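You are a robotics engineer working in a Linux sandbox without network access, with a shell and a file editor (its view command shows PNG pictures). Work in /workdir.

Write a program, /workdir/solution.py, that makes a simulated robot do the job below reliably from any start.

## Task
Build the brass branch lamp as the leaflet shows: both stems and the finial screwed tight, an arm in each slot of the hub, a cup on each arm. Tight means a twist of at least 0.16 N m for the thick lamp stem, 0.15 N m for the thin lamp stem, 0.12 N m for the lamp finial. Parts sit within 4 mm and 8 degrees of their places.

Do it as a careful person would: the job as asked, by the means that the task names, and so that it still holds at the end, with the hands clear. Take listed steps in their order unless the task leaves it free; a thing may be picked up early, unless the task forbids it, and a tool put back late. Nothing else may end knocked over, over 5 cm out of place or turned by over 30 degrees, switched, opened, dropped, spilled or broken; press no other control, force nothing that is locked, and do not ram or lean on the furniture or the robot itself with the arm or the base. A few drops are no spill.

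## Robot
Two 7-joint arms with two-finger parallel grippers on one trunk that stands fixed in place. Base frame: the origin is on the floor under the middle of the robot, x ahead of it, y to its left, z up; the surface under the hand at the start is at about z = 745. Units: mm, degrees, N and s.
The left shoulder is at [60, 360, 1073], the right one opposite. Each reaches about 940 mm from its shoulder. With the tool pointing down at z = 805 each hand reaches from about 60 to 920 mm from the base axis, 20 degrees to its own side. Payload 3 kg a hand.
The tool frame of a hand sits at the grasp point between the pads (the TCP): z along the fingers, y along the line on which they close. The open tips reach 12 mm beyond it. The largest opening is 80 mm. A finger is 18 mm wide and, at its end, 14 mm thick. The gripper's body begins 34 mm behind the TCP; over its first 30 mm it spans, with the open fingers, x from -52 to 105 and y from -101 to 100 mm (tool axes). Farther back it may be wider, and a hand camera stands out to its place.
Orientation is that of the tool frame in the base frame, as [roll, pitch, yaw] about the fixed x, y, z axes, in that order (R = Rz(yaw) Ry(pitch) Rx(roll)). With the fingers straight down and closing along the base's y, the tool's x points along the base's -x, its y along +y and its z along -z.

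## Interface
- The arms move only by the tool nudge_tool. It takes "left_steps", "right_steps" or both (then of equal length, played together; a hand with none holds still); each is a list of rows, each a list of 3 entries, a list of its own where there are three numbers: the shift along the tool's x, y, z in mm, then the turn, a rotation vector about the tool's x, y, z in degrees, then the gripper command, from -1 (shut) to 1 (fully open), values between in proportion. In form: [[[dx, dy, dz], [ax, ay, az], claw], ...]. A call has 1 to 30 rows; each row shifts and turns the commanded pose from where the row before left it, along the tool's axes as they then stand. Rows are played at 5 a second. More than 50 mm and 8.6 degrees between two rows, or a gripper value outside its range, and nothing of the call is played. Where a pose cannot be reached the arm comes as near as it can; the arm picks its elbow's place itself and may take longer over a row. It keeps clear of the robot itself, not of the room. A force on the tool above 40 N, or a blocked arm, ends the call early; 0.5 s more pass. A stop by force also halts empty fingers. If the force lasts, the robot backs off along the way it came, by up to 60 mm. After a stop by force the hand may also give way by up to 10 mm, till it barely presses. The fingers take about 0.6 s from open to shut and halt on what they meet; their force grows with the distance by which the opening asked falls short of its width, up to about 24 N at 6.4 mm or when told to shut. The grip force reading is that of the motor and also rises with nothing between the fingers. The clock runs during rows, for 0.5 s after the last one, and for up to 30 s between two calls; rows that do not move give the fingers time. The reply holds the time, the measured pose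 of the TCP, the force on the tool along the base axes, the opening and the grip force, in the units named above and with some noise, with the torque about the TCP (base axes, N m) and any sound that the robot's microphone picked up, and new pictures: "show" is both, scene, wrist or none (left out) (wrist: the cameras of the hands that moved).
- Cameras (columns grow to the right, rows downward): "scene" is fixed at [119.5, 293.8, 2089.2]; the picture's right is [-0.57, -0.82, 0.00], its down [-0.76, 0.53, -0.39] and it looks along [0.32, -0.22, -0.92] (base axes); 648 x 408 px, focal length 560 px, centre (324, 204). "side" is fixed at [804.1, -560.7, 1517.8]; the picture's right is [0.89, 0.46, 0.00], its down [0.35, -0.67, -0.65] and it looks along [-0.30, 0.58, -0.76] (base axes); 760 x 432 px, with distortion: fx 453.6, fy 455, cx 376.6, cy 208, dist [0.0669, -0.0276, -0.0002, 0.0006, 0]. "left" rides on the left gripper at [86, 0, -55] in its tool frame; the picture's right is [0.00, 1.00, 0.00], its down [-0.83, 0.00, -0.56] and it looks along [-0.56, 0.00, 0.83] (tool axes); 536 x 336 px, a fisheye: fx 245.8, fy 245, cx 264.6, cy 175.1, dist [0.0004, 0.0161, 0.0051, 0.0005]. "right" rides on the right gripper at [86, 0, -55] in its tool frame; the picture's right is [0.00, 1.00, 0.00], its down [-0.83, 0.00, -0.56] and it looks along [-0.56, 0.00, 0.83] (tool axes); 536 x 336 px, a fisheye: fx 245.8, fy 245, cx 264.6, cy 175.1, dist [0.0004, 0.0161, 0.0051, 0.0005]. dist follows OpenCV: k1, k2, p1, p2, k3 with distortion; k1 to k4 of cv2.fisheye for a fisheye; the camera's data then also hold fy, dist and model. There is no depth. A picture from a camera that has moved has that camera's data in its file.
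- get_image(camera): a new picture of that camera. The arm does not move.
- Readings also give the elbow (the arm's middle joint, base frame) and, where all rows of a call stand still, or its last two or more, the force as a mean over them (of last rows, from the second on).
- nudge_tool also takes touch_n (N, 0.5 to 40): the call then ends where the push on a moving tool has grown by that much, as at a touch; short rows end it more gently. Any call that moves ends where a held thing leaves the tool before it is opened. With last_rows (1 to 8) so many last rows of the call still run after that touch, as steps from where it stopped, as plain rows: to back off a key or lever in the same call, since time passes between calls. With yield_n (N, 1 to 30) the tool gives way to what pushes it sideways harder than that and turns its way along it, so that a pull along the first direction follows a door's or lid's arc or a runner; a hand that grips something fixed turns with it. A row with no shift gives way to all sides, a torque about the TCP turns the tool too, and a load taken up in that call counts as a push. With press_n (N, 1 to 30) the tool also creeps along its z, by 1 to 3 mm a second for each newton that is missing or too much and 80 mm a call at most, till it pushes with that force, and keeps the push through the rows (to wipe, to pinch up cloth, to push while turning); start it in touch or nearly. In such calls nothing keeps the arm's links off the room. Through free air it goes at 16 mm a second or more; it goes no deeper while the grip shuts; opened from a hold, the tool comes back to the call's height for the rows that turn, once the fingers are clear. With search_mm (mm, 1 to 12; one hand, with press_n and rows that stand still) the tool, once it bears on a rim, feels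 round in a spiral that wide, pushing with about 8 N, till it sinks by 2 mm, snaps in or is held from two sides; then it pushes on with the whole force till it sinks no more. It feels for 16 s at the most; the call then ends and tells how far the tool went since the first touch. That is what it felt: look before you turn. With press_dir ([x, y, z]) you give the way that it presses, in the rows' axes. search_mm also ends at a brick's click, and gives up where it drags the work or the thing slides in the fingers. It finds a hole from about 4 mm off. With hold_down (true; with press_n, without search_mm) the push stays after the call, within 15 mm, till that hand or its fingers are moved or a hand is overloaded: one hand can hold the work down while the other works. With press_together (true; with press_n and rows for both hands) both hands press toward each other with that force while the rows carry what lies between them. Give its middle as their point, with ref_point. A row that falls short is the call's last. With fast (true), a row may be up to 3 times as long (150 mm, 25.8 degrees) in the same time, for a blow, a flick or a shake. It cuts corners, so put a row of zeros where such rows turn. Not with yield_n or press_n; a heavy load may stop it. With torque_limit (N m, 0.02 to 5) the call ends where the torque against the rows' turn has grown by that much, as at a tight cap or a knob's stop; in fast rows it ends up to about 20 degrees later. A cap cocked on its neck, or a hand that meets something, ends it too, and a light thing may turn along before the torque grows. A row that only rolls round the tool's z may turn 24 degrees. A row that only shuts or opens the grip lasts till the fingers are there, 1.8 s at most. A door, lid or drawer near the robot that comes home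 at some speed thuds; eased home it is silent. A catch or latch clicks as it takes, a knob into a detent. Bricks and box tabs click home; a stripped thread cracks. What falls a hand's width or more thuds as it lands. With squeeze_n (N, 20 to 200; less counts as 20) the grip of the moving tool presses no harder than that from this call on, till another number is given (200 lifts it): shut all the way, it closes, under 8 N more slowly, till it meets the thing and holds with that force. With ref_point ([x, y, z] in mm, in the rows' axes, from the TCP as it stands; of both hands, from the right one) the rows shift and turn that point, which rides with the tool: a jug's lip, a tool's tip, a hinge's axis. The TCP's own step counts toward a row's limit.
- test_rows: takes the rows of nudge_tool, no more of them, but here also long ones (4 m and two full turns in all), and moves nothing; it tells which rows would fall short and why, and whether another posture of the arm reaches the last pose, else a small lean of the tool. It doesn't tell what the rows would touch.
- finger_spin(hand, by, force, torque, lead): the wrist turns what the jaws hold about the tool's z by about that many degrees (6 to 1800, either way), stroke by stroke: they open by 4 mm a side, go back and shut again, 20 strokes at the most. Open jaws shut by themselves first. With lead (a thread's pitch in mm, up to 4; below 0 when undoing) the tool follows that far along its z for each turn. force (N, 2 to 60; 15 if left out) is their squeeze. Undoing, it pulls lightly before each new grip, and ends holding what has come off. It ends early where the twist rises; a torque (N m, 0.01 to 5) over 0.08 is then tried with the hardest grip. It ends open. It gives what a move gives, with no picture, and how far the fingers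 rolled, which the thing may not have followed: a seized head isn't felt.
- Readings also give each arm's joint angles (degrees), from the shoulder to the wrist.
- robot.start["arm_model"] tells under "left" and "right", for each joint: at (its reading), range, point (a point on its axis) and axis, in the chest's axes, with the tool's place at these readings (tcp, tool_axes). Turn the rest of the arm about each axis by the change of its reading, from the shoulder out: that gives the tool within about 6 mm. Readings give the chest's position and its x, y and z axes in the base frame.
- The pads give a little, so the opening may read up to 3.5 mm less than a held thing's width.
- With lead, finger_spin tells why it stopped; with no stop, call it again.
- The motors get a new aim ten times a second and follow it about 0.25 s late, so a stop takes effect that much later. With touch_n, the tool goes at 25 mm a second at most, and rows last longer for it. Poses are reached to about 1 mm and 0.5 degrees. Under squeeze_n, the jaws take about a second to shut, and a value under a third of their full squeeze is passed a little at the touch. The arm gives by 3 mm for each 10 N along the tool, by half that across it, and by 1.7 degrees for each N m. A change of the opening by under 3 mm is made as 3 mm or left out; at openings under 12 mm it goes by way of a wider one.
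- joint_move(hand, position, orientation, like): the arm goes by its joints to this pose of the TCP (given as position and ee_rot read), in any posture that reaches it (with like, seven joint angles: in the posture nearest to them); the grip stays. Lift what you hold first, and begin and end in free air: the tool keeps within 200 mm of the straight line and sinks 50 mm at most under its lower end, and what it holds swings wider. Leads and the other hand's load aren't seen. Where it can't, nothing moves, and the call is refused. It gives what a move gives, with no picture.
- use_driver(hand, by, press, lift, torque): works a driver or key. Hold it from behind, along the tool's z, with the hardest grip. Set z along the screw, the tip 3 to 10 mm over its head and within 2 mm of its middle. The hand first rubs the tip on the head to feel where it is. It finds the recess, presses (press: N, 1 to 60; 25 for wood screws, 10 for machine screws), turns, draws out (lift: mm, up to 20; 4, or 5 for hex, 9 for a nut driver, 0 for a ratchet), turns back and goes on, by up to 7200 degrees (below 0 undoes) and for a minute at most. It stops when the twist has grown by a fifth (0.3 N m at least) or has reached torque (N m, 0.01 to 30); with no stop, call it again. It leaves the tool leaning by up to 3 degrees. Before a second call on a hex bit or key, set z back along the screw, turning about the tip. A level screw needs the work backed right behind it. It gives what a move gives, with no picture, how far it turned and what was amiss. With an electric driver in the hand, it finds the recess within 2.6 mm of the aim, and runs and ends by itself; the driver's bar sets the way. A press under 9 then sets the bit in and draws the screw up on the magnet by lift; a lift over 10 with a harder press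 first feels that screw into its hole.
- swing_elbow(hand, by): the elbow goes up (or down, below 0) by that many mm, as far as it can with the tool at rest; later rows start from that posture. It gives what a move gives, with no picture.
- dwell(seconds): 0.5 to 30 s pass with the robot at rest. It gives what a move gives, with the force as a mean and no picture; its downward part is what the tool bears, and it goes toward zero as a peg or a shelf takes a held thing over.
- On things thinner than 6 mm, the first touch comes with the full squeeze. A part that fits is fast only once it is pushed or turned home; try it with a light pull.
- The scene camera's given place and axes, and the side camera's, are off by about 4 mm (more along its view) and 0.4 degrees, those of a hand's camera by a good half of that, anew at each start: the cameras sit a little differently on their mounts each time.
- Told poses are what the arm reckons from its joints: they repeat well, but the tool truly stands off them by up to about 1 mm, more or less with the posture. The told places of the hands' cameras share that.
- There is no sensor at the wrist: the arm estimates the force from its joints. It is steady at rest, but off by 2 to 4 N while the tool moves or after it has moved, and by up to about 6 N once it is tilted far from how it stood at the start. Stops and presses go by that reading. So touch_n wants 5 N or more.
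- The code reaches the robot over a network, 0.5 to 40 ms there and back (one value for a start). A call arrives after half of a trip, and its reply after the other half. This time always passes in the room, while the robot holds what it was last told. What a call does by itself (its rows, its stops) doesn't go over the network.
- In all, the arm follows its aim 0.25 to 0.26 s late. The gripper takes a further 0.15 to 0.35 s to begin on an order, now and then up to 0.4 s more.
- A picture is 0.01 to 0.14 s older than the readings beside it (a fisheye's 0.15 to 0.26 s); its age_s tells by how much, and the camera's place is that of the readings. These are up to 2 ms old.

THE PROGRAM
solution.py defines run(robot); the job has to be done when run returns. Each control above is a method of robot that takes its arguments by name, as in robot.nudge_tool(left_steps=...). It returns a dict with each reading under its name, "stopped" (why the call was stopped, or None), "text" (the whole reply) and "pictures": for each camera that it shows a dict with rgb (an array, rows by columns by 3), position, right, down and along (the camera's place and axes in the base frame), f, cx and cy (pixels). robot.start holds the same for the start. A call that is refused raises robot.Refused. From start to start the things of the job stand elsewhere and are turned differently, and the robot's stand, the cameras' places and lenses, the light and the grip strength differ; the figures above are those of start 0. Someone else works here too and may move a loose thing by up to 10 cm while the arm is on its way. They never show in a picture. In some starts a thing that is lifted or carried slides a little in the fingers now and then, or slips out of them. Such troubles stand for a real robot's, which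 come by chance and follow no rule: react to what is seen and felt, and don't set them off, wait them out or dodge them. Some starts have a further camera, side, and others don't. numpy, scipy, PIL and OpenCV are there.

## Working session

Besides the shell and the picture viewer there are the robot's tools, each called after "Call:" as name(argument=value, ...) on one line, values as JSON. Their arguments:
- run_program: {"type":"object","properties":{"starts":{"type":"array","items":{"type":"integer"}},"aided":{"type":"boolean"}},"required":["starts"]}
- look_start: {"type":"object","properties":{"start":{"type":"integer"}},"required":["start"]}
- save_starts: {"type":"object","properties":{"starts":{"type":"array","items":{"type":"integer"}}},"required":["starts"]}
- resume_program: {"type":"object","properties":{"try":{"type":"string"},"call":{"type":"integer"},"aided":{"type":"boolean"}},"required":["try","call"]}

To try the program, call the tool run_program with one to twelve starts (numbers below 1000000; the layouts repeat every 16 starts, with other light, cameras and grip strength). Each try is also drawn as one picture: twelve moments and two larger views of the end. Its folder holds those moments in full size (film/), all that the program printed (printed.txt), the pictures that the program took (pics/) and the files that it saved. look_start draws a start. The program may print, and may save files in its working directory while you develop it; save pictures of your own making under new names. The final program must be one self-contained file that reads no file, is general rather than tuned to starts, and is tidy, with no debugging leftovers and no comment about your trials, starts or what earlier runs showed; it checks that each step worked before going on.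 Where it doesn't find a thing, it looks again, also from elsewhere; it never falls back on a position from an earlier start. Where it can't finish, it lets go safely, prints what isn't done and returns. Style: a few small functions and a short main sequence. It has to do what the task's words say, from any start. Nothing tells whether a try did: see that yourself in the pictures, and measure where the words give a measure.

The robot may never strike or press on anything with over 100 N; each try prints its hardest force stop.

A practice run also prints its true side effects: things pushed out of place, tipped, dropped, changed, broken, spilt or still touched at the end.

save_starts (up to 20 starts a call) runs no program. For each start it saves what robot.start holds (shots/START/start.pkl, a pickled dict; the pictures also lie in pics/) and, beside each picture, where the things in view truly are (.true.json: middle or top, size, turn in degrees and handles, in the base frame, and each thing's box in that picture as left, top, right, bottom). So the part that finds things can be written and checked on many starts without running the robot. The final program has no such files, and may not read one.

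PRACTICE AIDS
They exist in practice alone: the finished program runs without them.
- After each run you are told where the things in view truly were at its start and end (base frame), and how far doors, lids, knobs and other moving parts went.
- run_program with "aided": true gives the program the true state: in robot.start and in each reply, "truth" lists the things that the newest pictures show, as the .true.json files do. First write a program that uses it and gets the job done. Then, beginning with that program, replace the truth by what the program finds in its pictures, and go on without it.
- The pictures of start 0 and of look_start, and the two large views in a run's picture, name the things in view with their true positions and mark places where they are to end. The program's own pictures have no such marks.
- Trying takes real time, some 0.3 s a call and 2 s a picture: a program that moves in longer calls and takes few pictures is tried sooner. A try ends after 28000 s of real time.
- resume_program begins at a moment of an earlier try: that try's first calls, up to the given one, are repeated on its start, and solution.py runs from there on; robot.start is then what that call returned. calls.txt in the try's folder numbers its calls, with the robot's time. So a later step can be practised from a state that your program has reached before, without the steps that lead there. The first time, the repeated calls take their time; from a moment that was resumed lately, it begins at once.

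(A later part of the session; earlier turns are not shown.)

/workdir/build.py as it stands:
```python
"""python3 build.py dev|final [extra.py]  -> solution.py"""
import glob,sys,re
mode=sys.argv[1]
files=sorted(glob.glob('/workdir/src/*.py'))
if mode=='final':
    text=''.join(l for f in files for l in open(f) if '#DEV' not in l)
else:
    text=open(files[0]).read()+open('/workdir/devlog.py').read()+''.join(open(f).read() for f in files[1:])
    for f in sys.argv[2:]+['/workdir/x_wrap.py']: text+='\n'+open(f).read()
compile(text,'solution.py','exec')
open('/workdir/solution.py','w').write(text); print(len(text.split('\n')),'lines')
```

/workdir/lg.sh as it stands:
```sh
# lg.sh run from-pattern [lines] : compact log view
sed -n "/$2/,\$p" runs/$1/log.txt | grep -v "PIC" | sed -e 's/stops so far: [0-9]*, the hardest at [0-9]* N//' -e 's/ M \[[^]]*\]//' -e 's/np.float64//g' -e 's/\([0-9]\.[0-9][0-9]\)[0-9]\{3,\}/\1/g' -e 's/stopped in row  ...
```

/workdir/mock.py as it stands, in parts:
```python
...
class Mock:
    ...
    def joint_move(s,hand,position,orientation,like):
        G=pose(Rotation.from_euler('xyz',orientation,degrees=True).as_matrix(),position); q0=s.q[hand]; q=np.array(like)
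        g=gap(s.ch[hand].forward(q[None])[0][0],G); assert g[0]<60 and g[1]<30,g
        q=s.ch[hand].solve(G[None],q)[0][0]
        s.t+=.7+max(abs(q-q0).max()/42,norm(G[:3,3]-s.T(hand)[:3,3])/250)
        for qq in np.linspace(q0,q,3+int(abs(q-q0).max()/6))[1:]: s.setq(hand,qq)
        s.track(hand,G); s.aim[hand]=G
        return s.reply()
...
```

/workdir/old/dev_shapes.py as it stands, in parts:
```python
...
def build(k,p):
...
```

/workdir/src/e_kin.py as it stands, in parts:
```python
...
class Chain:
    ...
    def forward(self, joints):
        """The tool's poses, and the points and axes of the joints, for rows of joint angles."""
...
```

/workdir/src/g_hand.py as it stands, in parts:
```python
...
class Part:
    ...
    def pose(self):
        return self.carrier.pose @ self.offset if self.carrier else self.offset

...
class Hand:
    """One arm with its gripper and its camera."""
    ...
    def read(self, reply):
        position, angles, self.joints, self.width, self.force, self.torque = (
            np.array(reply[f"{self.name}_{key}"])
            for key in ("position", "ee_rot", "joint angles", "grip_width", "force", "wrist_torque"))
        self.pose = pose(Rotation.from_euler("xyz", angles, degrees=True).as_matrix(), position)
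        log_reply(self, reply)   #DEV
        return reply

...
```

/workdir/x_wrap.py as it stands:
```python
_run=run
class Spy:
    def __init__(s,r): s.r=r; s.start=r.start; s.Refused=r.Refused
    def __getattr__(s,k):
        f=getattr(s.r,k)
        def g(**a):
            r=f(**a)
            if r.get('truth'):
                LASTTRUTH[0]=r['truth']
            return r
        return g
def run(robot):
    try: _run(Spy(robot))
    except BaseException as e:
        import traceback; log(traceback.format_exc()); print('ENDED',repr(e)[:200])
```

Call:
run_program(starts=[3,4,5,14])

```text
start 3: the program ran to its end; ended at 169 s after 52 calls; force stops 0; side effects: none; picture: runs/020_start3/film.png
truly, at the start (base frame, mm): slotted lamp hub middle [641.0, -61.0, 764.0], turned -90.0 degrees; lamp arm middle [463.0, 205.0, 758.0], turned 155.0 degrees; lamp arm middle [418.0, 435.0, 755.0], turned -92.0 degrees; lamp arm middle [561.0, 277.0, 776.0], turned -90.0 degrees; lamp arm middle [616.0, 277.0, 776.0], turned -90.0 degrees; lamp arm middle [674.0, 412.0, 758.0], turned -87.0 degrees; wick cup middle [429.0, -170.0, 766.0], turned -45.0 degrees; wick cup middle [528.0, -194.0, 766.0], turned -13.0 degrees; wick cup middle [662.0, -170.0, 766.0], turned -21.0 degrees; wick cup middle [414.0, -257.0, 766.0], turned -44.0 degrees; wick cup middle [629.0, -263.0, 766.0], turned 26.0 degrees; top dish middle [480.0, 420.0, 765.0], turned -7.0 degrees; thick lamp stem middle [595.0, -127.0, 770.0], turned -64.0 degrees; thin lamp stem middle [453.0, -47.0, 765.0], turned 157.0 degrees; lamp finial middle [669.0, -110.0, 765.0], turned 6.0 degrees; lamp foot middle [591.0, 79.0, 773.0], turned -90.0 degrees
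truly, at the end (base frame, mm): slotted lamp hub middle [641.0, -61.0, 764.0], turned -90.0 degrees; lamp arm middle [463.0, 205.0, 758.0], turned 155.0 degrees; lamp arm middle [418.0, 435.0, 755.0], turned -92.0 degrees; lamp arm middle [561.0, 277.0, 776.0], turned -90.0 degrees; lamp arm middle [616.0, 277.0, 776.0], turned -90.0 degrees; lamp arm middle [674.0, 412.0, 758.0], turned -87.0 degrees; wick cup middle [429.0, -170.0, 766.0], turned -45.0 degrees; wick cup middle [528.0, -194.0, 766.0], turned -13.0 degrees; wick cup middle [662.0, -170.0, 766.0], turned -21.0 degrees; wick cup middle [414.0, -257.0, 766.0], turned -44.0 degrees; wick cup middle [629.0, -263.0, 766.0], turned 26.0 degrees; top dish middle [480.0, 420.0, 765.0], turned -7.0 degrees; thick lamp stem middle [595.0, -127.0, 770.0], turned -64.0 degrees; thin lamp stem middle [453.0, -47.0, 765.0], turned 157.0 degrees; lamp finial middle [669.0, -110.0, 765.0], turned 6.0 degrees; teacloth middle [595.0, 583.0, 768.0], its own corners [[562.0, 568.0, 745.0], [631.0, 512.0, 746.0], [675.0, 652.0, 746.0], [505.0, 635.0, 746.0]], 29% lying open

start 4: the program ran to its end; ended at 168 s after 52 calls; force stops 0; side effects: none; picture: runs/020_start4/film.png
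truly, at the start (base frame, mm): slotted lamp hub middle [597.0, -61.0, 764.0], turned 156.0 degrees; lamp arm middle [417.0, 283.0, 758.0], turned 120.0 degrees; lamp arm middle [486.0, 315.0, 778.0], turned 176.0 degrees; lamp arm middle [634.0, 333.0, 774.0], turned -40.0 degrees; lamp arm middle [462.0, 246.0, 758.0], turned -95.0 degrees; lamp arm middle [486.0, 149.0, 758.0], turned -150.0 degrees; wick cup middle [426.0, -167.0, 766.0], turned -157.0 degrees; wick cup middle [542.0, -149.0, 766.0], turned 69.0 degrees; wick cup middle [661.0, -164.0, 766.0], turned 123.0 degrees; wick cup middle [501.0, -271.0, 766.0], turned -90.0 degrees; wick cup middle [553.0, -232.0, 766.0], turned -76.0 degrees; top dish middle [522.0, 389.0, 765.0], turned 82.0 degrees; thick lamp stem middle [614.0, -272.0, 770.0], turned -52.0 degrees; thin lamp stem middle [531.0, -111.0, 800.0], turned -90.0 degrees; lamp finial middle [429.0, -47.0, 765.0], turned -178.0 degrees; lamp leaflet middle [839.0, 113.0, 878.0], turned -91.0 degrees
truly, at the end (base frame, mm): slotted lamp hub middle [597.0, -61.0, 764.0], turned 156.0 degrees; lamp arm middle [417.0, 283.0, 758.0], turned 120.0 degrees; lamp arm middle [486.0, 315.0, 778.0], turned 176.0 degrees; lamp arm middle [634.0, 333.0, 774.0], turned -40.0 degrees; lamp arm middle [462.0, 246.0, 758.0], turned -95.0 degrees; lamp arm middle [486.0, 149.0, 758.0], turned -150.0 degrees; wick cup middle [426.0, -167.0, 766.0], turned -157.0 degrees; wick cup middle [542.0, -149.0, 766.0], turned 69.0 degrees; wick cup middle [661.0, -164.0, 766.0], turned 123.0 degrees; wick cup middle [501.0, -271.0, 766.0], turned -90.0 degrees; wick cup middle [553.0, -232.0, 766.0], turned -76.0 degrees; top dish middle [522.0, 389.0,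 765.0], turned 82.0 degrees; thick lamp stem middle [614.0, -272.0, 770.0], turned -52.0 degrees; thin lamp stem middle [531.0, -111.0, 800.0], turned -90.0 degrees; lamp finial middle [429.0, -47.0, 765.0], turned -178.0 degrees; teacloth middle [595.0, 583.0, 768.0], its own corners [[562.0, 568.0, 745.0], [631.0, 512.0, 746.0], [675.0, 652.0, 746.0], [505.0, 635.0, 746.0]], 29% lying open

start 5: the program ran to its end; ended at 165 s after 52 calls; force stops 0; side effects: none; picture: runs/020_start5/film.png
truly, at the start (base frame, mm): slotted lamp hub middle [600.0, -84.0, 764.0], turned -139.0 degrees; lamp arm middle [428.0, 395.0, 755.0], turned -134.0 degrees; lamp arm middle [506.0, 277.0, 776.0], turned -90.0 degrees; lamp arm middle [561.0, 277.0, 776.0], turned -90.0 degrees; lamp arm middle [468.0, 168.0, 758.0], turned -114.0 degrees; lamp arm middle [671.0, 277.0, 776.0], turned -90.0 degrees; wick cup middle [433.0, -257.0, 766.0], turned -170.0 degrees; wick cup middle [625.0, -272.0, 766.0], turned 94.0 degrees; wick cup middle [420.0, -146.0, 766.0], turned 34.0 degrees; wick cup middle [504.0, -216.0, 766.0], turned -180.0 degrees; wick cup middle [628.0, -164.0, 766.0], turned 180.0 degrees; top dish middle [541.0, 409.0, 765.0], turned -90.0 degrees; thick lamp stem middle [510.0, -165.0, 770.0], turned 64.0 degrees; thin lamp stem middle [463.0, -35.0, 765.0], turned 142.0 degrees; lamp finial middle [481.0, -105.0, 765.0], turned -9.0 degrees; lamp foot middle [591.0, 79.0, 773.0], turned -90.0 degrees
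truly, at the end (base frame, mm): slotted lamp hub middle [600.0, -84.0, 764.0], turned -139.0 degrees; lamp arm middle [428.0, 395.0, 755.0], turned -134.0 degrees; lamp arm middle [506.0, 277.0, 776.0], turned -90.0 degrees; lamp arm middle [561.0, 277.0, 776.0], turned -90.0 degrees; lamp arm middle [468.0, 168.0, 758.0], turned -114.0 degrees; lamp arm middle [671.0, 277.0, 776.0], turned -90.0 degrees; wick cup middle [433.0, -257.0, 766.0], turned -170.0 degrees; wick cup middle [625.0, -272.0, 766.0], turned 94.0 degrees; wick cup middle [420.0, -146.0, 766.0], turned 34.0 degrees; wick cup middle [504.0, -216.0, 766.0], turned -180.0 degrees; wick cup middle [628.0, -164.0, 766.0], turned 180.0 degrees; top dish middle [541.0, 409.0, 765.0], turned -90.0 degrees; thick lamp stem middle [510.0, -165.0, 770.0], turned 64.0 degrees; thin lamp stem middle [463.0, -35.0, 765.0], turned 142.0 degrees; lamp finial middle [481.0, -105.0, 765.0], turned -9.0 degrees; teacloth middle [595.0, 583.0, 768.0], its own corners [[562.0, 568.0, 745.0], [631.0, 512.0, 746.0], [675.0, 652.0, 746.0], [505.0, 635.0, 746.0]], 29% lying open

start 14: the program ran to its end; ended at 166 s after 58 calls; force stops 0; side effects: none; picture: runs/020_start14/film.png
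truly, at the start (base frame, mm): slotted lamp hub middle [663.0, -46.0, 764.0], turned -65.0 degrees; lamp arm middle [420.0, 213.0, 767.0], turned 97.0 degrees; lamp arm middle [417.0, 132.0, 757.0], turned -57.0 degrees; lamp arm middle [518.0, 279.0, 758.0], turned 9.0 degrees; lamp arm middle [616.0, 277.0, 776.0], turned -90.0 degrees; lamp arm middle [671.0, 277.0, 776.0], turned -90.0 degrees; wick cup middle [440.0, -201.0, 766.0], turned -179.0 degrees; wick cup middle [574.0, -178.0, 766.0], turned 53.0 degrees; wick cup middle [659.0, -179.0, 766.0], turned 45.0 degrees; wick cup middle [475.0, -290.0, 766.0], turned 127.0 degrees; wick cup middle [581.0, -271.0, 766.0], turned -90.0 degrees; top dish middle [527.0, 398.0, 765.0], turned -27.0 degrees; thick lamp stem middle [516.0, -38.0, 770.0], turned -121.0 degrees; thin lamp stem middle [593.0, -110.0, 765.0], turned 38.0 degrees; lamp finial middle [664.0, -270.0, 765.0], turned 172.0 degrees; lamp foot middle [591.0, 79.0, 773.0], turned -90.0 degrees
truly, at the end (base frame, mm): slotted lamp hub middle [663.0, -46.0, 764.0], turned -65.0 degrees; lamp arm middle [420.0, 213.0, 767.0], turned 97.0 degrees; lamp arm middle [417.0, 132.0, 757.0], turned -57.0 degrees; lamp arm middle [518.0, 279.0, 758.0], turned 9.0 degrees; lamp arm middle [616.0, 277.0, 776.0], turned -90.0 degrees; lamp arm middle [671.0, 277.0, 776.0], turned -90.0 degrees; wick cup middle [440.0, -201.0, 766.0], turned -179.0 degrees; wick cup middle [574.0, -178.0, 766.0], turned 53.0 degrees; wick cup middle [659.0, -179.0, 766.0], turned 45.0 degrees; wick cup middle [475.0, -290.0, 766.0], turned 127.0 degrees; wick cup middle [581.0, -271.0, 766.0], turned -90.0 degrees; top dish middle [527.0, 398.0, 765.0], turned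 -27.0 degrees; thick lamp stem middle [516.0, -38.0, 770.0], turned -121.0 degrees; thin lamp stem middle [593.0, -110.0, 765.0], turned 38.0 degrees; lamp finial middle [664.0, -270.0, 765.0], turned 172.0 degrees; teacloth middle [595.0, 583.0, 768.0], its own corners [[562.0, 568.0, 745.0], [631.0, 512.0, 746.0], [675.0, 652.0, 746.0], [505.0, 635.0, 746.0]], 29% lying open
```

```bash
cd /workdir; cat runs/020_start*/log.txt | grep -c JM; cat runs/020_start*/log.txt | grep JM | grep "BAD\|REFUSED" | sed 's/  */ /g'; cat runs/020_start*/log.txt | grep JM | awk '{for(i=1;i<=NF;i++){if($i=="time")t=$(i+1); if($i=="expected")e=$(i+1)}; if(t-e>0.6)print}' | sed 's/  */ /g' | head -20; cat runs/020_start*/log.txt | grep JM | grep -o "off [0-9]*" | sort | uniq -c
```

```text
214
JM [ -13. 15. 0. 144. 81. 105. -159.] [ 24. -3. 0. 132. 33. 60. -114.] off 14 time 1.8 expected 1.8 None BAD [-14. -0. 14. 0. 1. 0. -1.]
JM [ 10. -3. 14. 132. 34. 60. -115.] [ 19.2 -3.1 4.8 132. 33.3 60.1 -114.2] off 10 time 0.8 expected 0.9 None BAD [-10. -0. 10. 0. 0. 0. -0.]
JM [ 10. -3. 14. 132. 34. 60. -115.] [ 24. -3. 0. 132. 33. 60. -114.] off 14 time 1.1 expected 1.0 None BAD [-14. -0. 14. 0. 1. 0. -1.]
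JM [ 35. 27. 5. 83. -2. 70. -182.] [ 9. -3. 0. 138. 108. 90. 45.] off 6 time 6.1 expected 6.1 None BAD [ 6. -0. -6. -0. -0. -0. 0.]
JM [ 15. -3. -6. 138. 108. 89. 45.] [ 9. -3. 0. 138. 108. 90. 45.] off 6 time 0.8 expected 0.9 None BAD [ 6. -0. -6. -0. -0. -1. 0.]
JM [ 5. 1. 1. 125. 0. 54. 6.] [ -8. -20. 0. 140. 0. 60. 20.] off 0 time 2.0 expected 1.4 None 
JM [-10. -21. 1. 141. 1. 60. 39.] [ 15. 24. 0. 108. 0. 51. 15.] off 0 time 2.8 expected 2.0 None 
JM [ 15. 24. 0. 108. 0. 51. 15.] [ 24. 42. 0. 78. 69. 120. -126.] off 4 time 4.7 expected 4.1 None 
JM [ 31. 27. -1. 111. 116. 68. -144.] [ 0. 45. -3. 90. 75. 120. -138.] off 2 time 2.6 expected 1.9 None 
JM [ -2. 45. -1. 90. 74. 119. -138.] [ 33. 27. -3. 111. 117. 69. -144.] off 1 time 2.7 expected 1.9 None 
JM [ 76. 51. -1. 87. -83. 111. -42.] [ -9. -21. 0. 141. 0. 60. -33.] off 1 time 3.8 expected 3.1 None 
JM [ -8. -21. -1. 141. -0. 60. -33.] [ 0. 36. 0. 105. 72. 114. -144.] off 0 time 4.1 expected 3.4 None 
JM [ -12. 15. -0. 144. 81. 105. -159.] [ 33. 39. 0. 93. 93. 87. -132.] off 3 time 2.9 expected 2.3 None 
JM [ 22. 42. 4. 78. 67. 119. -126.] [ -9. 18. -3. 147. 114. 96. -165.] off 1 time 2.9 expected 2.3 None 
     51 off 0
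     58 off 1
      1 off 10
      2 off 14
     50 off 2
     38 off 3
     10 off 4
      2 off 5
      2 off 6
```

```bash
cd /workdir && S=1 bash lg.sh 018_start11 "fetch thick" 200 | sed '/fetch finial/,$d' | cut -c1-150; S=1 bash lg.sh 018_start13 "fetch thick" 200 | sed '/fetch finial/,$d' | grep "insert\|seat\|pull"| cut -c1-150; grep -h "rolled" runs/018_*/log.txt | sed 's/.* q \[[^]]*\]//'
```

```text
fetch thick stem [691.4 29.2 785. ] yaw 0.0 tilt 0.0 direct [array([0.5]) array([0.5])]
pick thick stem right hold 0 cost 12.7 [571.3 -101. 753.1] yaw 6.1 tilt 0.2
 see support 0.91 moved ((0.31) (1.60))
 thick stem [571.1 -100.8 753. ] yaw 4.5 tilt 0.3 | middle-truth [0.1 0.1 -0.1] true yaw -90.0 tilt 0
 short 0.7 low False
 width 33.2 nominal 33.8
 hold thick stem support 0.90 128 change [0.3 -0.3 -0.2] [0.3 -0.6 -0.2]
 thick stem [571.6 -101.1 798.1] yaw 94.9 tilt 0.9 | middle-truth [0.5 -0.8 -0.1] true yaw -90.0 tilt 0
seat thick stem right [691.4 29.2 785. ] yaw -150.0 tilt 0.0
 hold thick stem support 0.79 81 change [0.7 -0.1 -0.7] [-0.4 -0.2 -0.1]
 thick stem [661.8 81.1 844.9] yaw -150.3 tilt 0.3 | middle-truth [0.8 0.2 0.7] true yaw 25.0 tilt 1
 lamp support 0.94 moved [-0.1 0.5] to [691.3 29.7]
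 hold thick stem support 0.71 44 change [-0.2 0.6 0.6] [0.1 0.6 -0. ]
 thick stem [692.2 29.9 800.4] yaw -149.7 tilt 0.4 | middle-truth [1. 0.7 0.2] true yaw 25.0 tilt 1
 lamp support 0.94 moved [-0.5 -0.4] to [690.8 29.3]
 inserted short 1.9 height 5.3
 pull rise 0.0
 seated? thick stem support 0.77 53 [-0.9 0.2 -1.2] [0.3 1.2 2.2]
 thick stem [690.8 29.3 785. ] yaw -150.0 tilt 0.0 | middle-truth [0.8 2.3 -0.2] true yaw -25.0 tilt 0
draw near [-45 0 0]
 lamp support 0.92 moved [1.7 -2.5] to [647.5 26.8]
CHECKPOINT call 64 lamp 2
hub turn [20.9 21. 21. 4. 1.4 0.6 0.2 0.2 0.6 2.8 20.6 20.9]
fetch hub [647.5 26.8 845. ] yaw -114.0 tilt 0.0 direct [array([0.8 0.8]) array([0.8 0.8])]
pick hub right hold 1 cost 14.1 [718.4 -152.5 753. ] yaw 59.1 tilt 0.1
 see support 0.92 moved ((1.24) (0.23))
 hub [717.5 -151.6 753. ] yaw 59.1 tilt 0.1 | middle-truth [-0.5 0.4 -0.2] true yaw -67.0 tilt 0
 short 0.6 low False
 width 59.7 nominal 60
 hold hub support 0.85 142 change [-1.9 -0.1 0.9] [0.3 0.4 0.2]
 hub [716.1 -151.3 797.1] yaw 130.9 tilt 0.5 | middle-truth [-2. 0.6 -1. ] true yaw -67.0 tilt 0
seat hub right [647.5 26.8 845. ] yaw 30.0 tilt 0.0
 hold hub support 0.88 151 change [-0.6 0.1 -0.2] [-0.5 -0.9 -1. ]
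 hub [702.4 3.3 925.6] yaw 31.1 tilt 0.9 | middle-truth [0.5 2.1 -0.5] true yaw -167.0 tilt 0
 lamp support 0.92 moved [-0.1 -0.3] to [647.4 26.5]
 hold hub support 0.89 135 change [0.5 -0. -0.2] [0.1 -0.2 0.3]
 hub [647.4 25.8 881.7] yaw 29.8 tilt 0.4 | middle-truth [0.4 1.7 -0.4] true yaw -169.0 tilt 0
 lamp support 0.95 moved [0.1 -0. ] to [647.5 26.4]
 inserted short 19.3 height 17.7
 seated? hub support 0.91 175 [0.1 -0. -0.5] [0.5 -0.2 -0.4]
 hub [647.5 26.4 845. ] yaw 30.0 tilt 0.0 | middle-truth [0.5 0.4 -0.2] true yaw -168.0 tilt 0
CHECKPOINT call 81 lamp 3
fetch thin stem [647.5 26.4 867. ] yaw 30.0 tilt 0.0 direct [array([0.4]) array([0.5])]
pick thin stem left hold 0 cost 13.2 [631.2 -161.3 752.9] yaw -1.4 tilt 0.0
 see support 0.89 moved ((0.54) (5.54))
 thin stem [631.5 -161.7 752.9] yaw -7.0 tilt 0.1 | middle-truth [0.4 -0.6 -0. ] true yaw -90.0 tilt 0
 short 1.0 low False
 width 21.3 nominal 22.0
 hold thin stem support 0.88 104 change [1.2 0.3 -1. ] [0.1 -0.9 -0.1]
 thin stem [630.8 -161.6 798.5] yaw -66.5 tilt 1.0 | middle-truth [-0.2 0.2 0.6] true yaw -90.0 tilt 0
seat thin stem left [647.5 26.4 867. ] yaw 60.0 tilt 0.0
 hold thin stem support 0.87 112 change [-1.3 -0. 2.1] [0.4 1.1 -0.1]
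 thin stem [701.1 -3.3 923.8] yaw 60.2 tilt 1.1 | middle-truth [0.1 1.6 -2.1] true yaw 36.0 tilt 1
 lamp support 0.93 moved [-0. -0.9] to [647.5 25.5]
 hold thin stem support 0.84 68 change [-0.2 -0.2 -0.9] [-0. 0.8 0.2]
 thin stem [646.4 24.6 881.8] yaw 60.0 tilt 1.0 | middle-truth [-0.1 1.2 -1.1] true yaw 37.0 tilt 1
 lamp support 0.96 moved [-0.1 0.3] to [647.3 25.8]
 inserted short 1.1 height 5.0
 pull rise 0.1
 seated? thin stem support 0.87 80 [-0.1 -0.2 -0.4] [-0.2 0.1 0.7]
 thin stem [647.3 25.8 867. ] yaw 60.0 tilt 0.0 | middle-truth [0.3 -0.2 0.1] true yaw -26.0 tilt 0
CHECKPOINT call 114 lamp 4
fetch dish [647.3 25.8 929. ] yaw 60.0 tilt 0.0 direct [array([1.6]) array([1.6])]
pick dish left hold 0 cost 15.4 [596.3 366.2 752.7] yaw 14.6 tilt 0.4
 see support 0.93 moved ((0.70) (0.23))
 dish [596.5 366.3 753.3] yaw 14.6 tilt 0.1 | middle-truth [0.5 0.3 0.3] true yaw -111.0 tilt 0
 short 1.1 low False
 width 16.3 nominal 18
 hold dish support 0.82 112 change [0.4 0.4 -0.2] [0.3 0.6 2.7]
 dish [597.1 366.7 798.1] yaw -96.5 tilt 0.9 | middle-truth [0.2 0.5 0.1] true yaw -115.0 tilt 0
seat dish left [647.3 25.8 929. ] yaw -156.0 tilt 0.0
 hold dish support 0.82 123 change [-0.1 -0.2 0.5] [-0.8 0.7 0.5]
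 dish [620.8 79.1 1011.8] yaw -156.5 tilt 0.9 | middle-truth [0.6 0.2 0.8] true yaw -174.0 tilt 1
 lamp support 0.92 moved [-0.2 0.3] to [647.1 26.1]
 hold dish support 0.79 102 change [0.4 -0.3 0.1] [0.2 -0.4 -0.2]
 dish [647.9 26.4 966.2] yaw -155.8 tilt 0.4 | middle-truth [-0.1 0.4 0.2] true yaw -174.0 tilt 1
 lamp support 0.97 moved [0.3 -0.2] to [647.4 25.9]
 inserted short 1.7 height 0.2
 seated? dish support 0.90 126 [-0. 0.1 0. ] [-0.1 0.3 -0.5]
 dish [647.4 25.9 929. ] yaw -156.0 tilt 0.0 | middle-truth [0.4 -0.1 -0. ] true yaw -174.0 tilt 0
CHECKPOINT call 131 lamp 5
seat thick stem left [640.8 129.1 785. ] yaw 60.0 tilt 0.0
 inserted short 1.8 height 5.3
 pull rise 0.0
 seated? thick stem support 0.78 51 [-0.6 0.1 0.3] [0.3 0.8 0.6]
seat hub right [640.7 129.5 845. ] yaw -30.0 tilt 0.0
 inserted short 1.7 height -0.1
 seated? hub support 0.94 215 [0. 0. -0.6] [0.3 -0.7 -0.5]
seat thin stem left [640.9 130.3 867. ] yaw 60.0 tilt 0.0
 inserted short 0.3 height 4.5
 pull rise 0.0
 seated? thin stem support 0.77 58 [-0.4 0.5 0.9] [0.8 0.5 2.4]
seat dish left [640.4 130.6 929. ] yaw -156.0 tilt 0.0
 inserted short 1.1 height -0.5
 seated? dish support 0.79 94 [0.1 0.3 -0.5] [0.3 -0.3 -0.7]
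  the twist at the wrist rose to the torque asked for fingers rolled: 0.0 | strokes: 2
  the twist at the wrist rose to the torque asked for fingers rolled: 339.0 | strokes: 4
  the jaws are shut, and hold nothing fingers rolled: 0.0 | strokes: 0
  the twist at the wrist rose to the torque asked for fingers rolled: 10.0 | strokes: 2
  the twist at the wrist rose to the torque asked for fingers rolled: 401.0 | strokes: 5
  the jaws are shut, and hold nothing fingers rolled: 0.0 | strokes: 0
  the twist at the wrist rose to the torque asked for fingers rolled: 1.0 | strokes: 2
  the twist at the wrist rose to the torque asked for stops so far: 1, the hardest at 40 N | fingers rolled: 512.0 | strokes: 5
```

```bash
cd /workdir && for n in 11 13; do bash lg.sh 018_start$n "seat hub" 22 | grep -A7 "lamp support" | tail -9 | cut -c1-120; done;  bash lg.sh 018_start11 "draw near" 9; bash lg.sh 018_start13 "seat thin" 40 | tail -28| cut -c1-120
```

```text
 hub [647.4 25.8 881.7] yaw 29.8 tilt 0.4 | middle-truth [0.4 1.7 -0.4] true yaw -169.0 tilt 0
 lamp support 0.95 moved [0.1 -0. ] to [647.5 26.4]
 #76 r t142.8 [646.7 24.9 892.8] [-179.6 -0.7 -114.7] F [-2.1 1. -3.5] w 59.7 36.7 
 #77 r t145.0 [647.1 26.2 879.3] [-179.7 -0.7 -114.7] F [-0.2 2. -4.4] w 59.7 37.3 TOUCH9
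 #78 r t146.4 [646.9 26. 878.4] [-179.7 -0.6 -114.7] F [0.7 4.7 -5.8] w 59.7 36.7 TOUCH4
 inserted short 19.3 height 17.7
 #79 r t148.0 [646.9 26. 879. ] [-179.7 -0.7 -114.7] F [-1. 1.7 0. ] w 73.7 0.1 
 #80 r t149.1 [646.8 25.5 938.7] [-179.7 -0.7 -114.8] F [-1.2 1.2 -0.7] w 73.7 0.1 
 seated? hub support 0.91 175 [0.1 -0. -0.5] [0.5 -0.2 -0.4]
 hub [641. 130.9 881.2] yaw -30.4 tilt 0.2 | middle-truth [1.9 0.9 -0.9] true yaw -84.0 tilt 0
 lamp support 0.96 moved [-0.3 -0. ] to [640.9 130.3]
 #83 r t158.3 [640. 130.3 894.1] [-179.9 -0.5 -174.2] F [-0.7 0.3 -2.7] w 59.7 42.8 
 #84 r t162.2 [640.6 130.2 861.1] [-179.9 -0.3 -174.2] F [4.1 0.4 -0.5] w 59.7 43.3 
 inserted short 1.7 height -0.1
 #85 r t163.3 [639.9 130.1 859.9] [-179.9 -0.3 -174.2] F [0.5 1. 1.1] w 73.7 0.2 
 #86 r t164.6 [640.6 130.4 920. ] [-179.9 -0.3 -174.2] F [1.4 -1.2 -1.3] w 73.7 0.0 
 seated? hub support 0.94 215 [0. 0. -0.6] [0.3 -0.7 -0.5]
 hub [640.9 130.3 845. ] yaw -30.0 tilt 0.0 | middle-truth [0.9 0.3 -0.2] true yaw -84.0 tilt 0
draw near [-45 0 0]
 #59 r t119.5 [690. 27.7 843.4] [-179.8 0.2 -71.5] F [-0.4 1.1 1.3] w 65.5 0.0 
 #60 r t121.3 [690. 27.6 843.1] [-179.8 0.2 -71.5] F [-0.3 1.2 1.1] w 33.4 36.6 
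 #61 r t123.7 [647.1 26.8 843.2] [-179.8 0.2 -71.6] F [5. 1.6 -0.9] w 33.4 37.2 
 #62 r t125.2 [647.1 26.7 843.1] [-179.8 0.2 -71.6] F [-0.1 1.6 -0.9] w 47.4 0.1 
 #63 r t126.3 [645. 27.6 903.1] [-179.8 0.2 -71.6] F [-2.1 1.4 -1.3] w 47.4 0.1 
 lamp support 0.92 moved [1.7 -2.5] to [647.5 26.8]
CHECKPOINT call 64 lamp 2
hub turn [20.9 21. 21. 4. 1.4 0.6 0.2 0.2 0.6 2.8 20.6 20.9]
 #114 l t201.6 [640.8 129.8 944.8] [-179.9 -0.3 -120.2] F [1.3 -0.4 0.8] w 21.2 43.4 
 #115 l t202.8 [640.8 130. 939.1] [-179.8 -0.4 -120.2] F [-1.7 0.1 -0.7] w 21.2 42.8 
 inserted short 0.3 height 4.5
 #116 l t206.0 [640.5 130.1 938.2] [-179.7 0.1 -36.0] F [0.7 0.2 -1.2] w 21.2 42.9 
 #117 l t206.9 [640.4 130.1 938.2] [-179.7 0.0 -36.0] F [1.6 -0.2 -3.3] w 21.2 43.1 
 pull rise 0.0
 #118 l t207.6 [640.5 130.1 938.2] [-179.7 0.1 -36.0] F [0. 0.6 -1.2] w 21.2 43.0 
 #119 l t208.7 [640.5 130.1 938.3] [-179.7 0.1 -36.0] F [1. 0.2 -1.2] w 31.3 0.1 
 #120 l t212.0 [640.5 129.5 938.2] [-179.6 -0.4 -105.6] F [1.4 -0.6 -2. ] w 31.3 0.2 
 #121 l t213.1 [640.5 129.6 938.3] [-179.5 -0.4 -105.7] F [1.1 -0.9 -1.7] w 21.2 42.7 
 #122 l t216.5 [641.5 129.8 937.3] [-179.6 0.1 -35.9] F [-2.8 2.4 1.1] w 21.2 43.3 
 #123 l t217.4 [641. 129.5 936. ] [179.8 0.0 -35.9] F [-2.1 1.7 -0.8] w 31.3 0.2 
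 #124 l t220.7 [640.6 129.3 936.9] [-179.5 -0.1 -105.5] F [-1.3 -0.2 -0.7] w 31.3 0.2 
 #125 l t221.8 [640.5 129.2 936.8] [-179.5 -0.1 -105.7] F [-1.8 0. -1.1] w 21.2 43.2 
 #126 l t225.1 [641.4 129.4 935.6] [-179.6 -0.1 -36.1] F [3. 2.4 -1.3] w 21.2 43.4 
 #127 l t226.0 [641.4 129.2 935.6] [-179.7 0.0 -35.6] F [1.5 0. -0.8] w 31.3 0.0 
 #128 l t229.4 [640.3 129.4 935. ] [-179.7 -0.3 -105.2] F [-0.3 -1.3 -4.4] w 31.3 0.0 
 #129 l t230.5 [640.4 129. 935.1] [-179.8 -0.3 -105.8] F [-0.3 -1.5 -4.2] w 21.2 43.2 
 #130 l t233.9 [641.5 129.5 933.9] [-179.7 0.0 -36.3] F [1.1 -0.3 0.1] w 21.2 43.1 
 #131 l t277.6 [640.6 129.9 932.6] [179.3 -0.2 84.4] F [-0.8 -1.9 -0.9] w 34.5 0.0 the twist at the wrist rose to the to
 #132 l t278.8 [640.6 129.9 932.6] [179.3 -0.2 84.4] F [-0.8 -1.9 -0.9] w 48.4 0.1 
 #133 l t279.9 [639.7 130.2 993. ] [179.3 -0.2 84.4] F [0.1 -0.4 -2.3] w 48.4 0.1 
 seated? thin stem support 0.77 58 [-0.4 0.5 0.9] [0.8 0.5 2.4]
 thin stem [640.4 130.5 867. ] yaw 60.0 tilt 0.0 | middle-truth [-0.6 0.6 0.1] true yaw 6.0 tilt 0
CHECKPOINT call 134 lamp 4
fetch dish [640.4 130.6 929. ] yaw 60.0 tilt 0.0 direct [array([1.6]) array([1.6])]
pick dish left hold 0 cost 15.7 [557.5 472.3 752.8] yaw 19.5 tilt 0.0
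 travel left vias 0 checked 1 cost 105 ends [21.2 49. ]
```

```bash
cd /workdir
cat > x_jm.py <<'E'
def run(robot):
    warnings.simplefilter("ignore")
    L,R=Hand(robot,'left'),Hand(robot,'right'); L.other,R.other=R,L
    def go(h,q,tag=''):
        q=np.array(q,float); G=h.chain.forward(q[None])[0][0]; q0=h.joints; p0=h.pose[:3,3]
        try: r=robot.joint_move(hand=h.name,position=G[:3,3].tolist(),orientation=Rotation.from_matrix(G[:3,:3]).as_euler('xyz',degrees=True).tolist(),like=q.tolist())
        except robot.Refused as e: print(tag,q,'REFUSED',e); return
        h.read(r)
        if tag: print(tag,'off',(h.joints-q).round(),r['stopped'] or '')
    B0=np.array([25,5,-1,140,-80,35,-52.]); B1=np.array([70.36,38.13,0,109.5,-121.12,103.75,-31.27])
    go(L,[-8,-20,0,140,0,60,20])
    go(R,B0); go(R,B1,'direct')
    go(R,B0); go(R,(B0+B1)/2,'half'); go(R,B1,'rest'); go(R,B0,'back')
    go(R,B0); go(R,B1+[0,-10,0,0,0,0,0],'higher')
    go(R,B0); go(R,B1+[-10,0,0,0,0,0,0],'less j1')
    go(R,B0); go(R,B1+[0,0,0,0,0,0,-90],'j7')
    go(R,B0); go(R,B1+[0,0,0,0,0,-15,0],'j6')
    go(R,B0); go(L,[-60,-20,0,110,0,60,20]); go(R,B1,'left away')
E
python3 build.py dev x_jm.py
```

```text
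1407 lines
```

Call:
run_program(starts=[3])

```text
start 3: the program ran to its end; ended at 42 s after 18 calls; force stops 0; side effects: none; picture: runs/021_start3/film.png
truly, at the start (base frame, mm): slotted lamp hub middle [641.0, -61.0, 764.0], turned -90.0 degrees; lamp arm middle [463.0, 205.0, 758.0], turned 155.0 degrees; lamp arm middle [418.0, 435.0, 755.0], turned -92.0 degrees; lamp arm middle [561.0, 277.0, 776.0], turned -90.0 degrees; lamp arm middle [616.0, 277.0, 776.0], turned -90.0 degrees; lamp arm middle [674.0, 412.0, 758.0], turned -87.0 degrees; wick cup middle [429.0, -170.0, 766.0], turned -45.0 degrees; wick cup middle [528.0, -194.0, 766.0], turned -13.0 degrees; wick cup middle [662.0, -170.0, 766.0], turned -21.0 degrees; wick cup middle [414.0, -257.0, 766.0], turned -44.0 degrees; wick cup middle [629.0, -263.0, 766.0], turned 26.0 degrees; top dish middle [480.0, 420.0, 765.0], turned -7.0 degrees; thick lamp stem middle [595.0, -127.0, 770.0], turned -64.0 degrees; thin lamp stem middle [453.0, -47.0, 765.0], turned 157.0 degrees; lamp finial middle [669.0, -110.0, 765.0], turned 6.0 degrees; lamp foot middle [591.0, 79.0, 773.0], turned -90.0 degrees
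truly, at the end (base frame, mm): slotted lamp hub middle [641.0, -61.0, 764.0], turned -90.0 degrees; lamp arm middle [463.0, 205.0, 758.0], turned 155.0 degrees; lamp arm middle [418.0, 435.0, 755.0], turned -92.0 degrees; lamp arm middle [561.0, 277.0, 776.0], turned -90.0 degrees; lamp arm middle [616.0, 277.0, 776.0], turned -90.0 degrees; lamp arm middle [674.0, 412.0, 758.0], turned -87.0 degrees; wick cup middle [429.0, -170.0, 766.0], turned -45.0 degrees; wick cup middle [528.0, -194.0, 766.0], turned -13.0 degrees; wick cup middle [662.0, -170.0, 766.0], turned -21.0 degrees; wick cup middle [414.0, -257.0, 766.0], turned -44.0 degrees; wick cup middle [629.0, -263.0, 766.0], turned 26.0 degrees; top dish middle [480.0, 420.0, 765.0], turned -7.0 degrees; thick lamp stem middle [595.0, -127.0, 770.0], turned -64.0 degrees; thin lamp stem middle [453.0, -47.0, 765.0], turned 157.0 degrees; lamp finial middle [669.0, -110.0, 765.0], turned 6.0 degrees; lamp foot middle [591.0, 79.0, 773.0], turned -90.0 degrees
direct off [ 46.  19. -55.  -2.  30. -32.   7.] 
half off [ 0.  0.  0. -0.  0. -0. -0.] 
rest off [ 46.  19. -55.  -2.  30. -32.   7.] 
back off [ 2. -0. -2.  0.  0. -0.  0.] 
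higher [  70.4   28.1    0.   109.5 -121.1  103.8  -31.3] REFUSED it found no way there; nothing moved
less j1 off [ 44.  17. -53.  -2.  28. -30.   7.] 
j7 off [ 30.   7. -35.  -1.  17. -17.   6.] 
j6 off [-0.  0.  0.  0.  0.  0. -0.] 
left away off [ 46.  19. -55.  -2.  30. -32.   7.]
```

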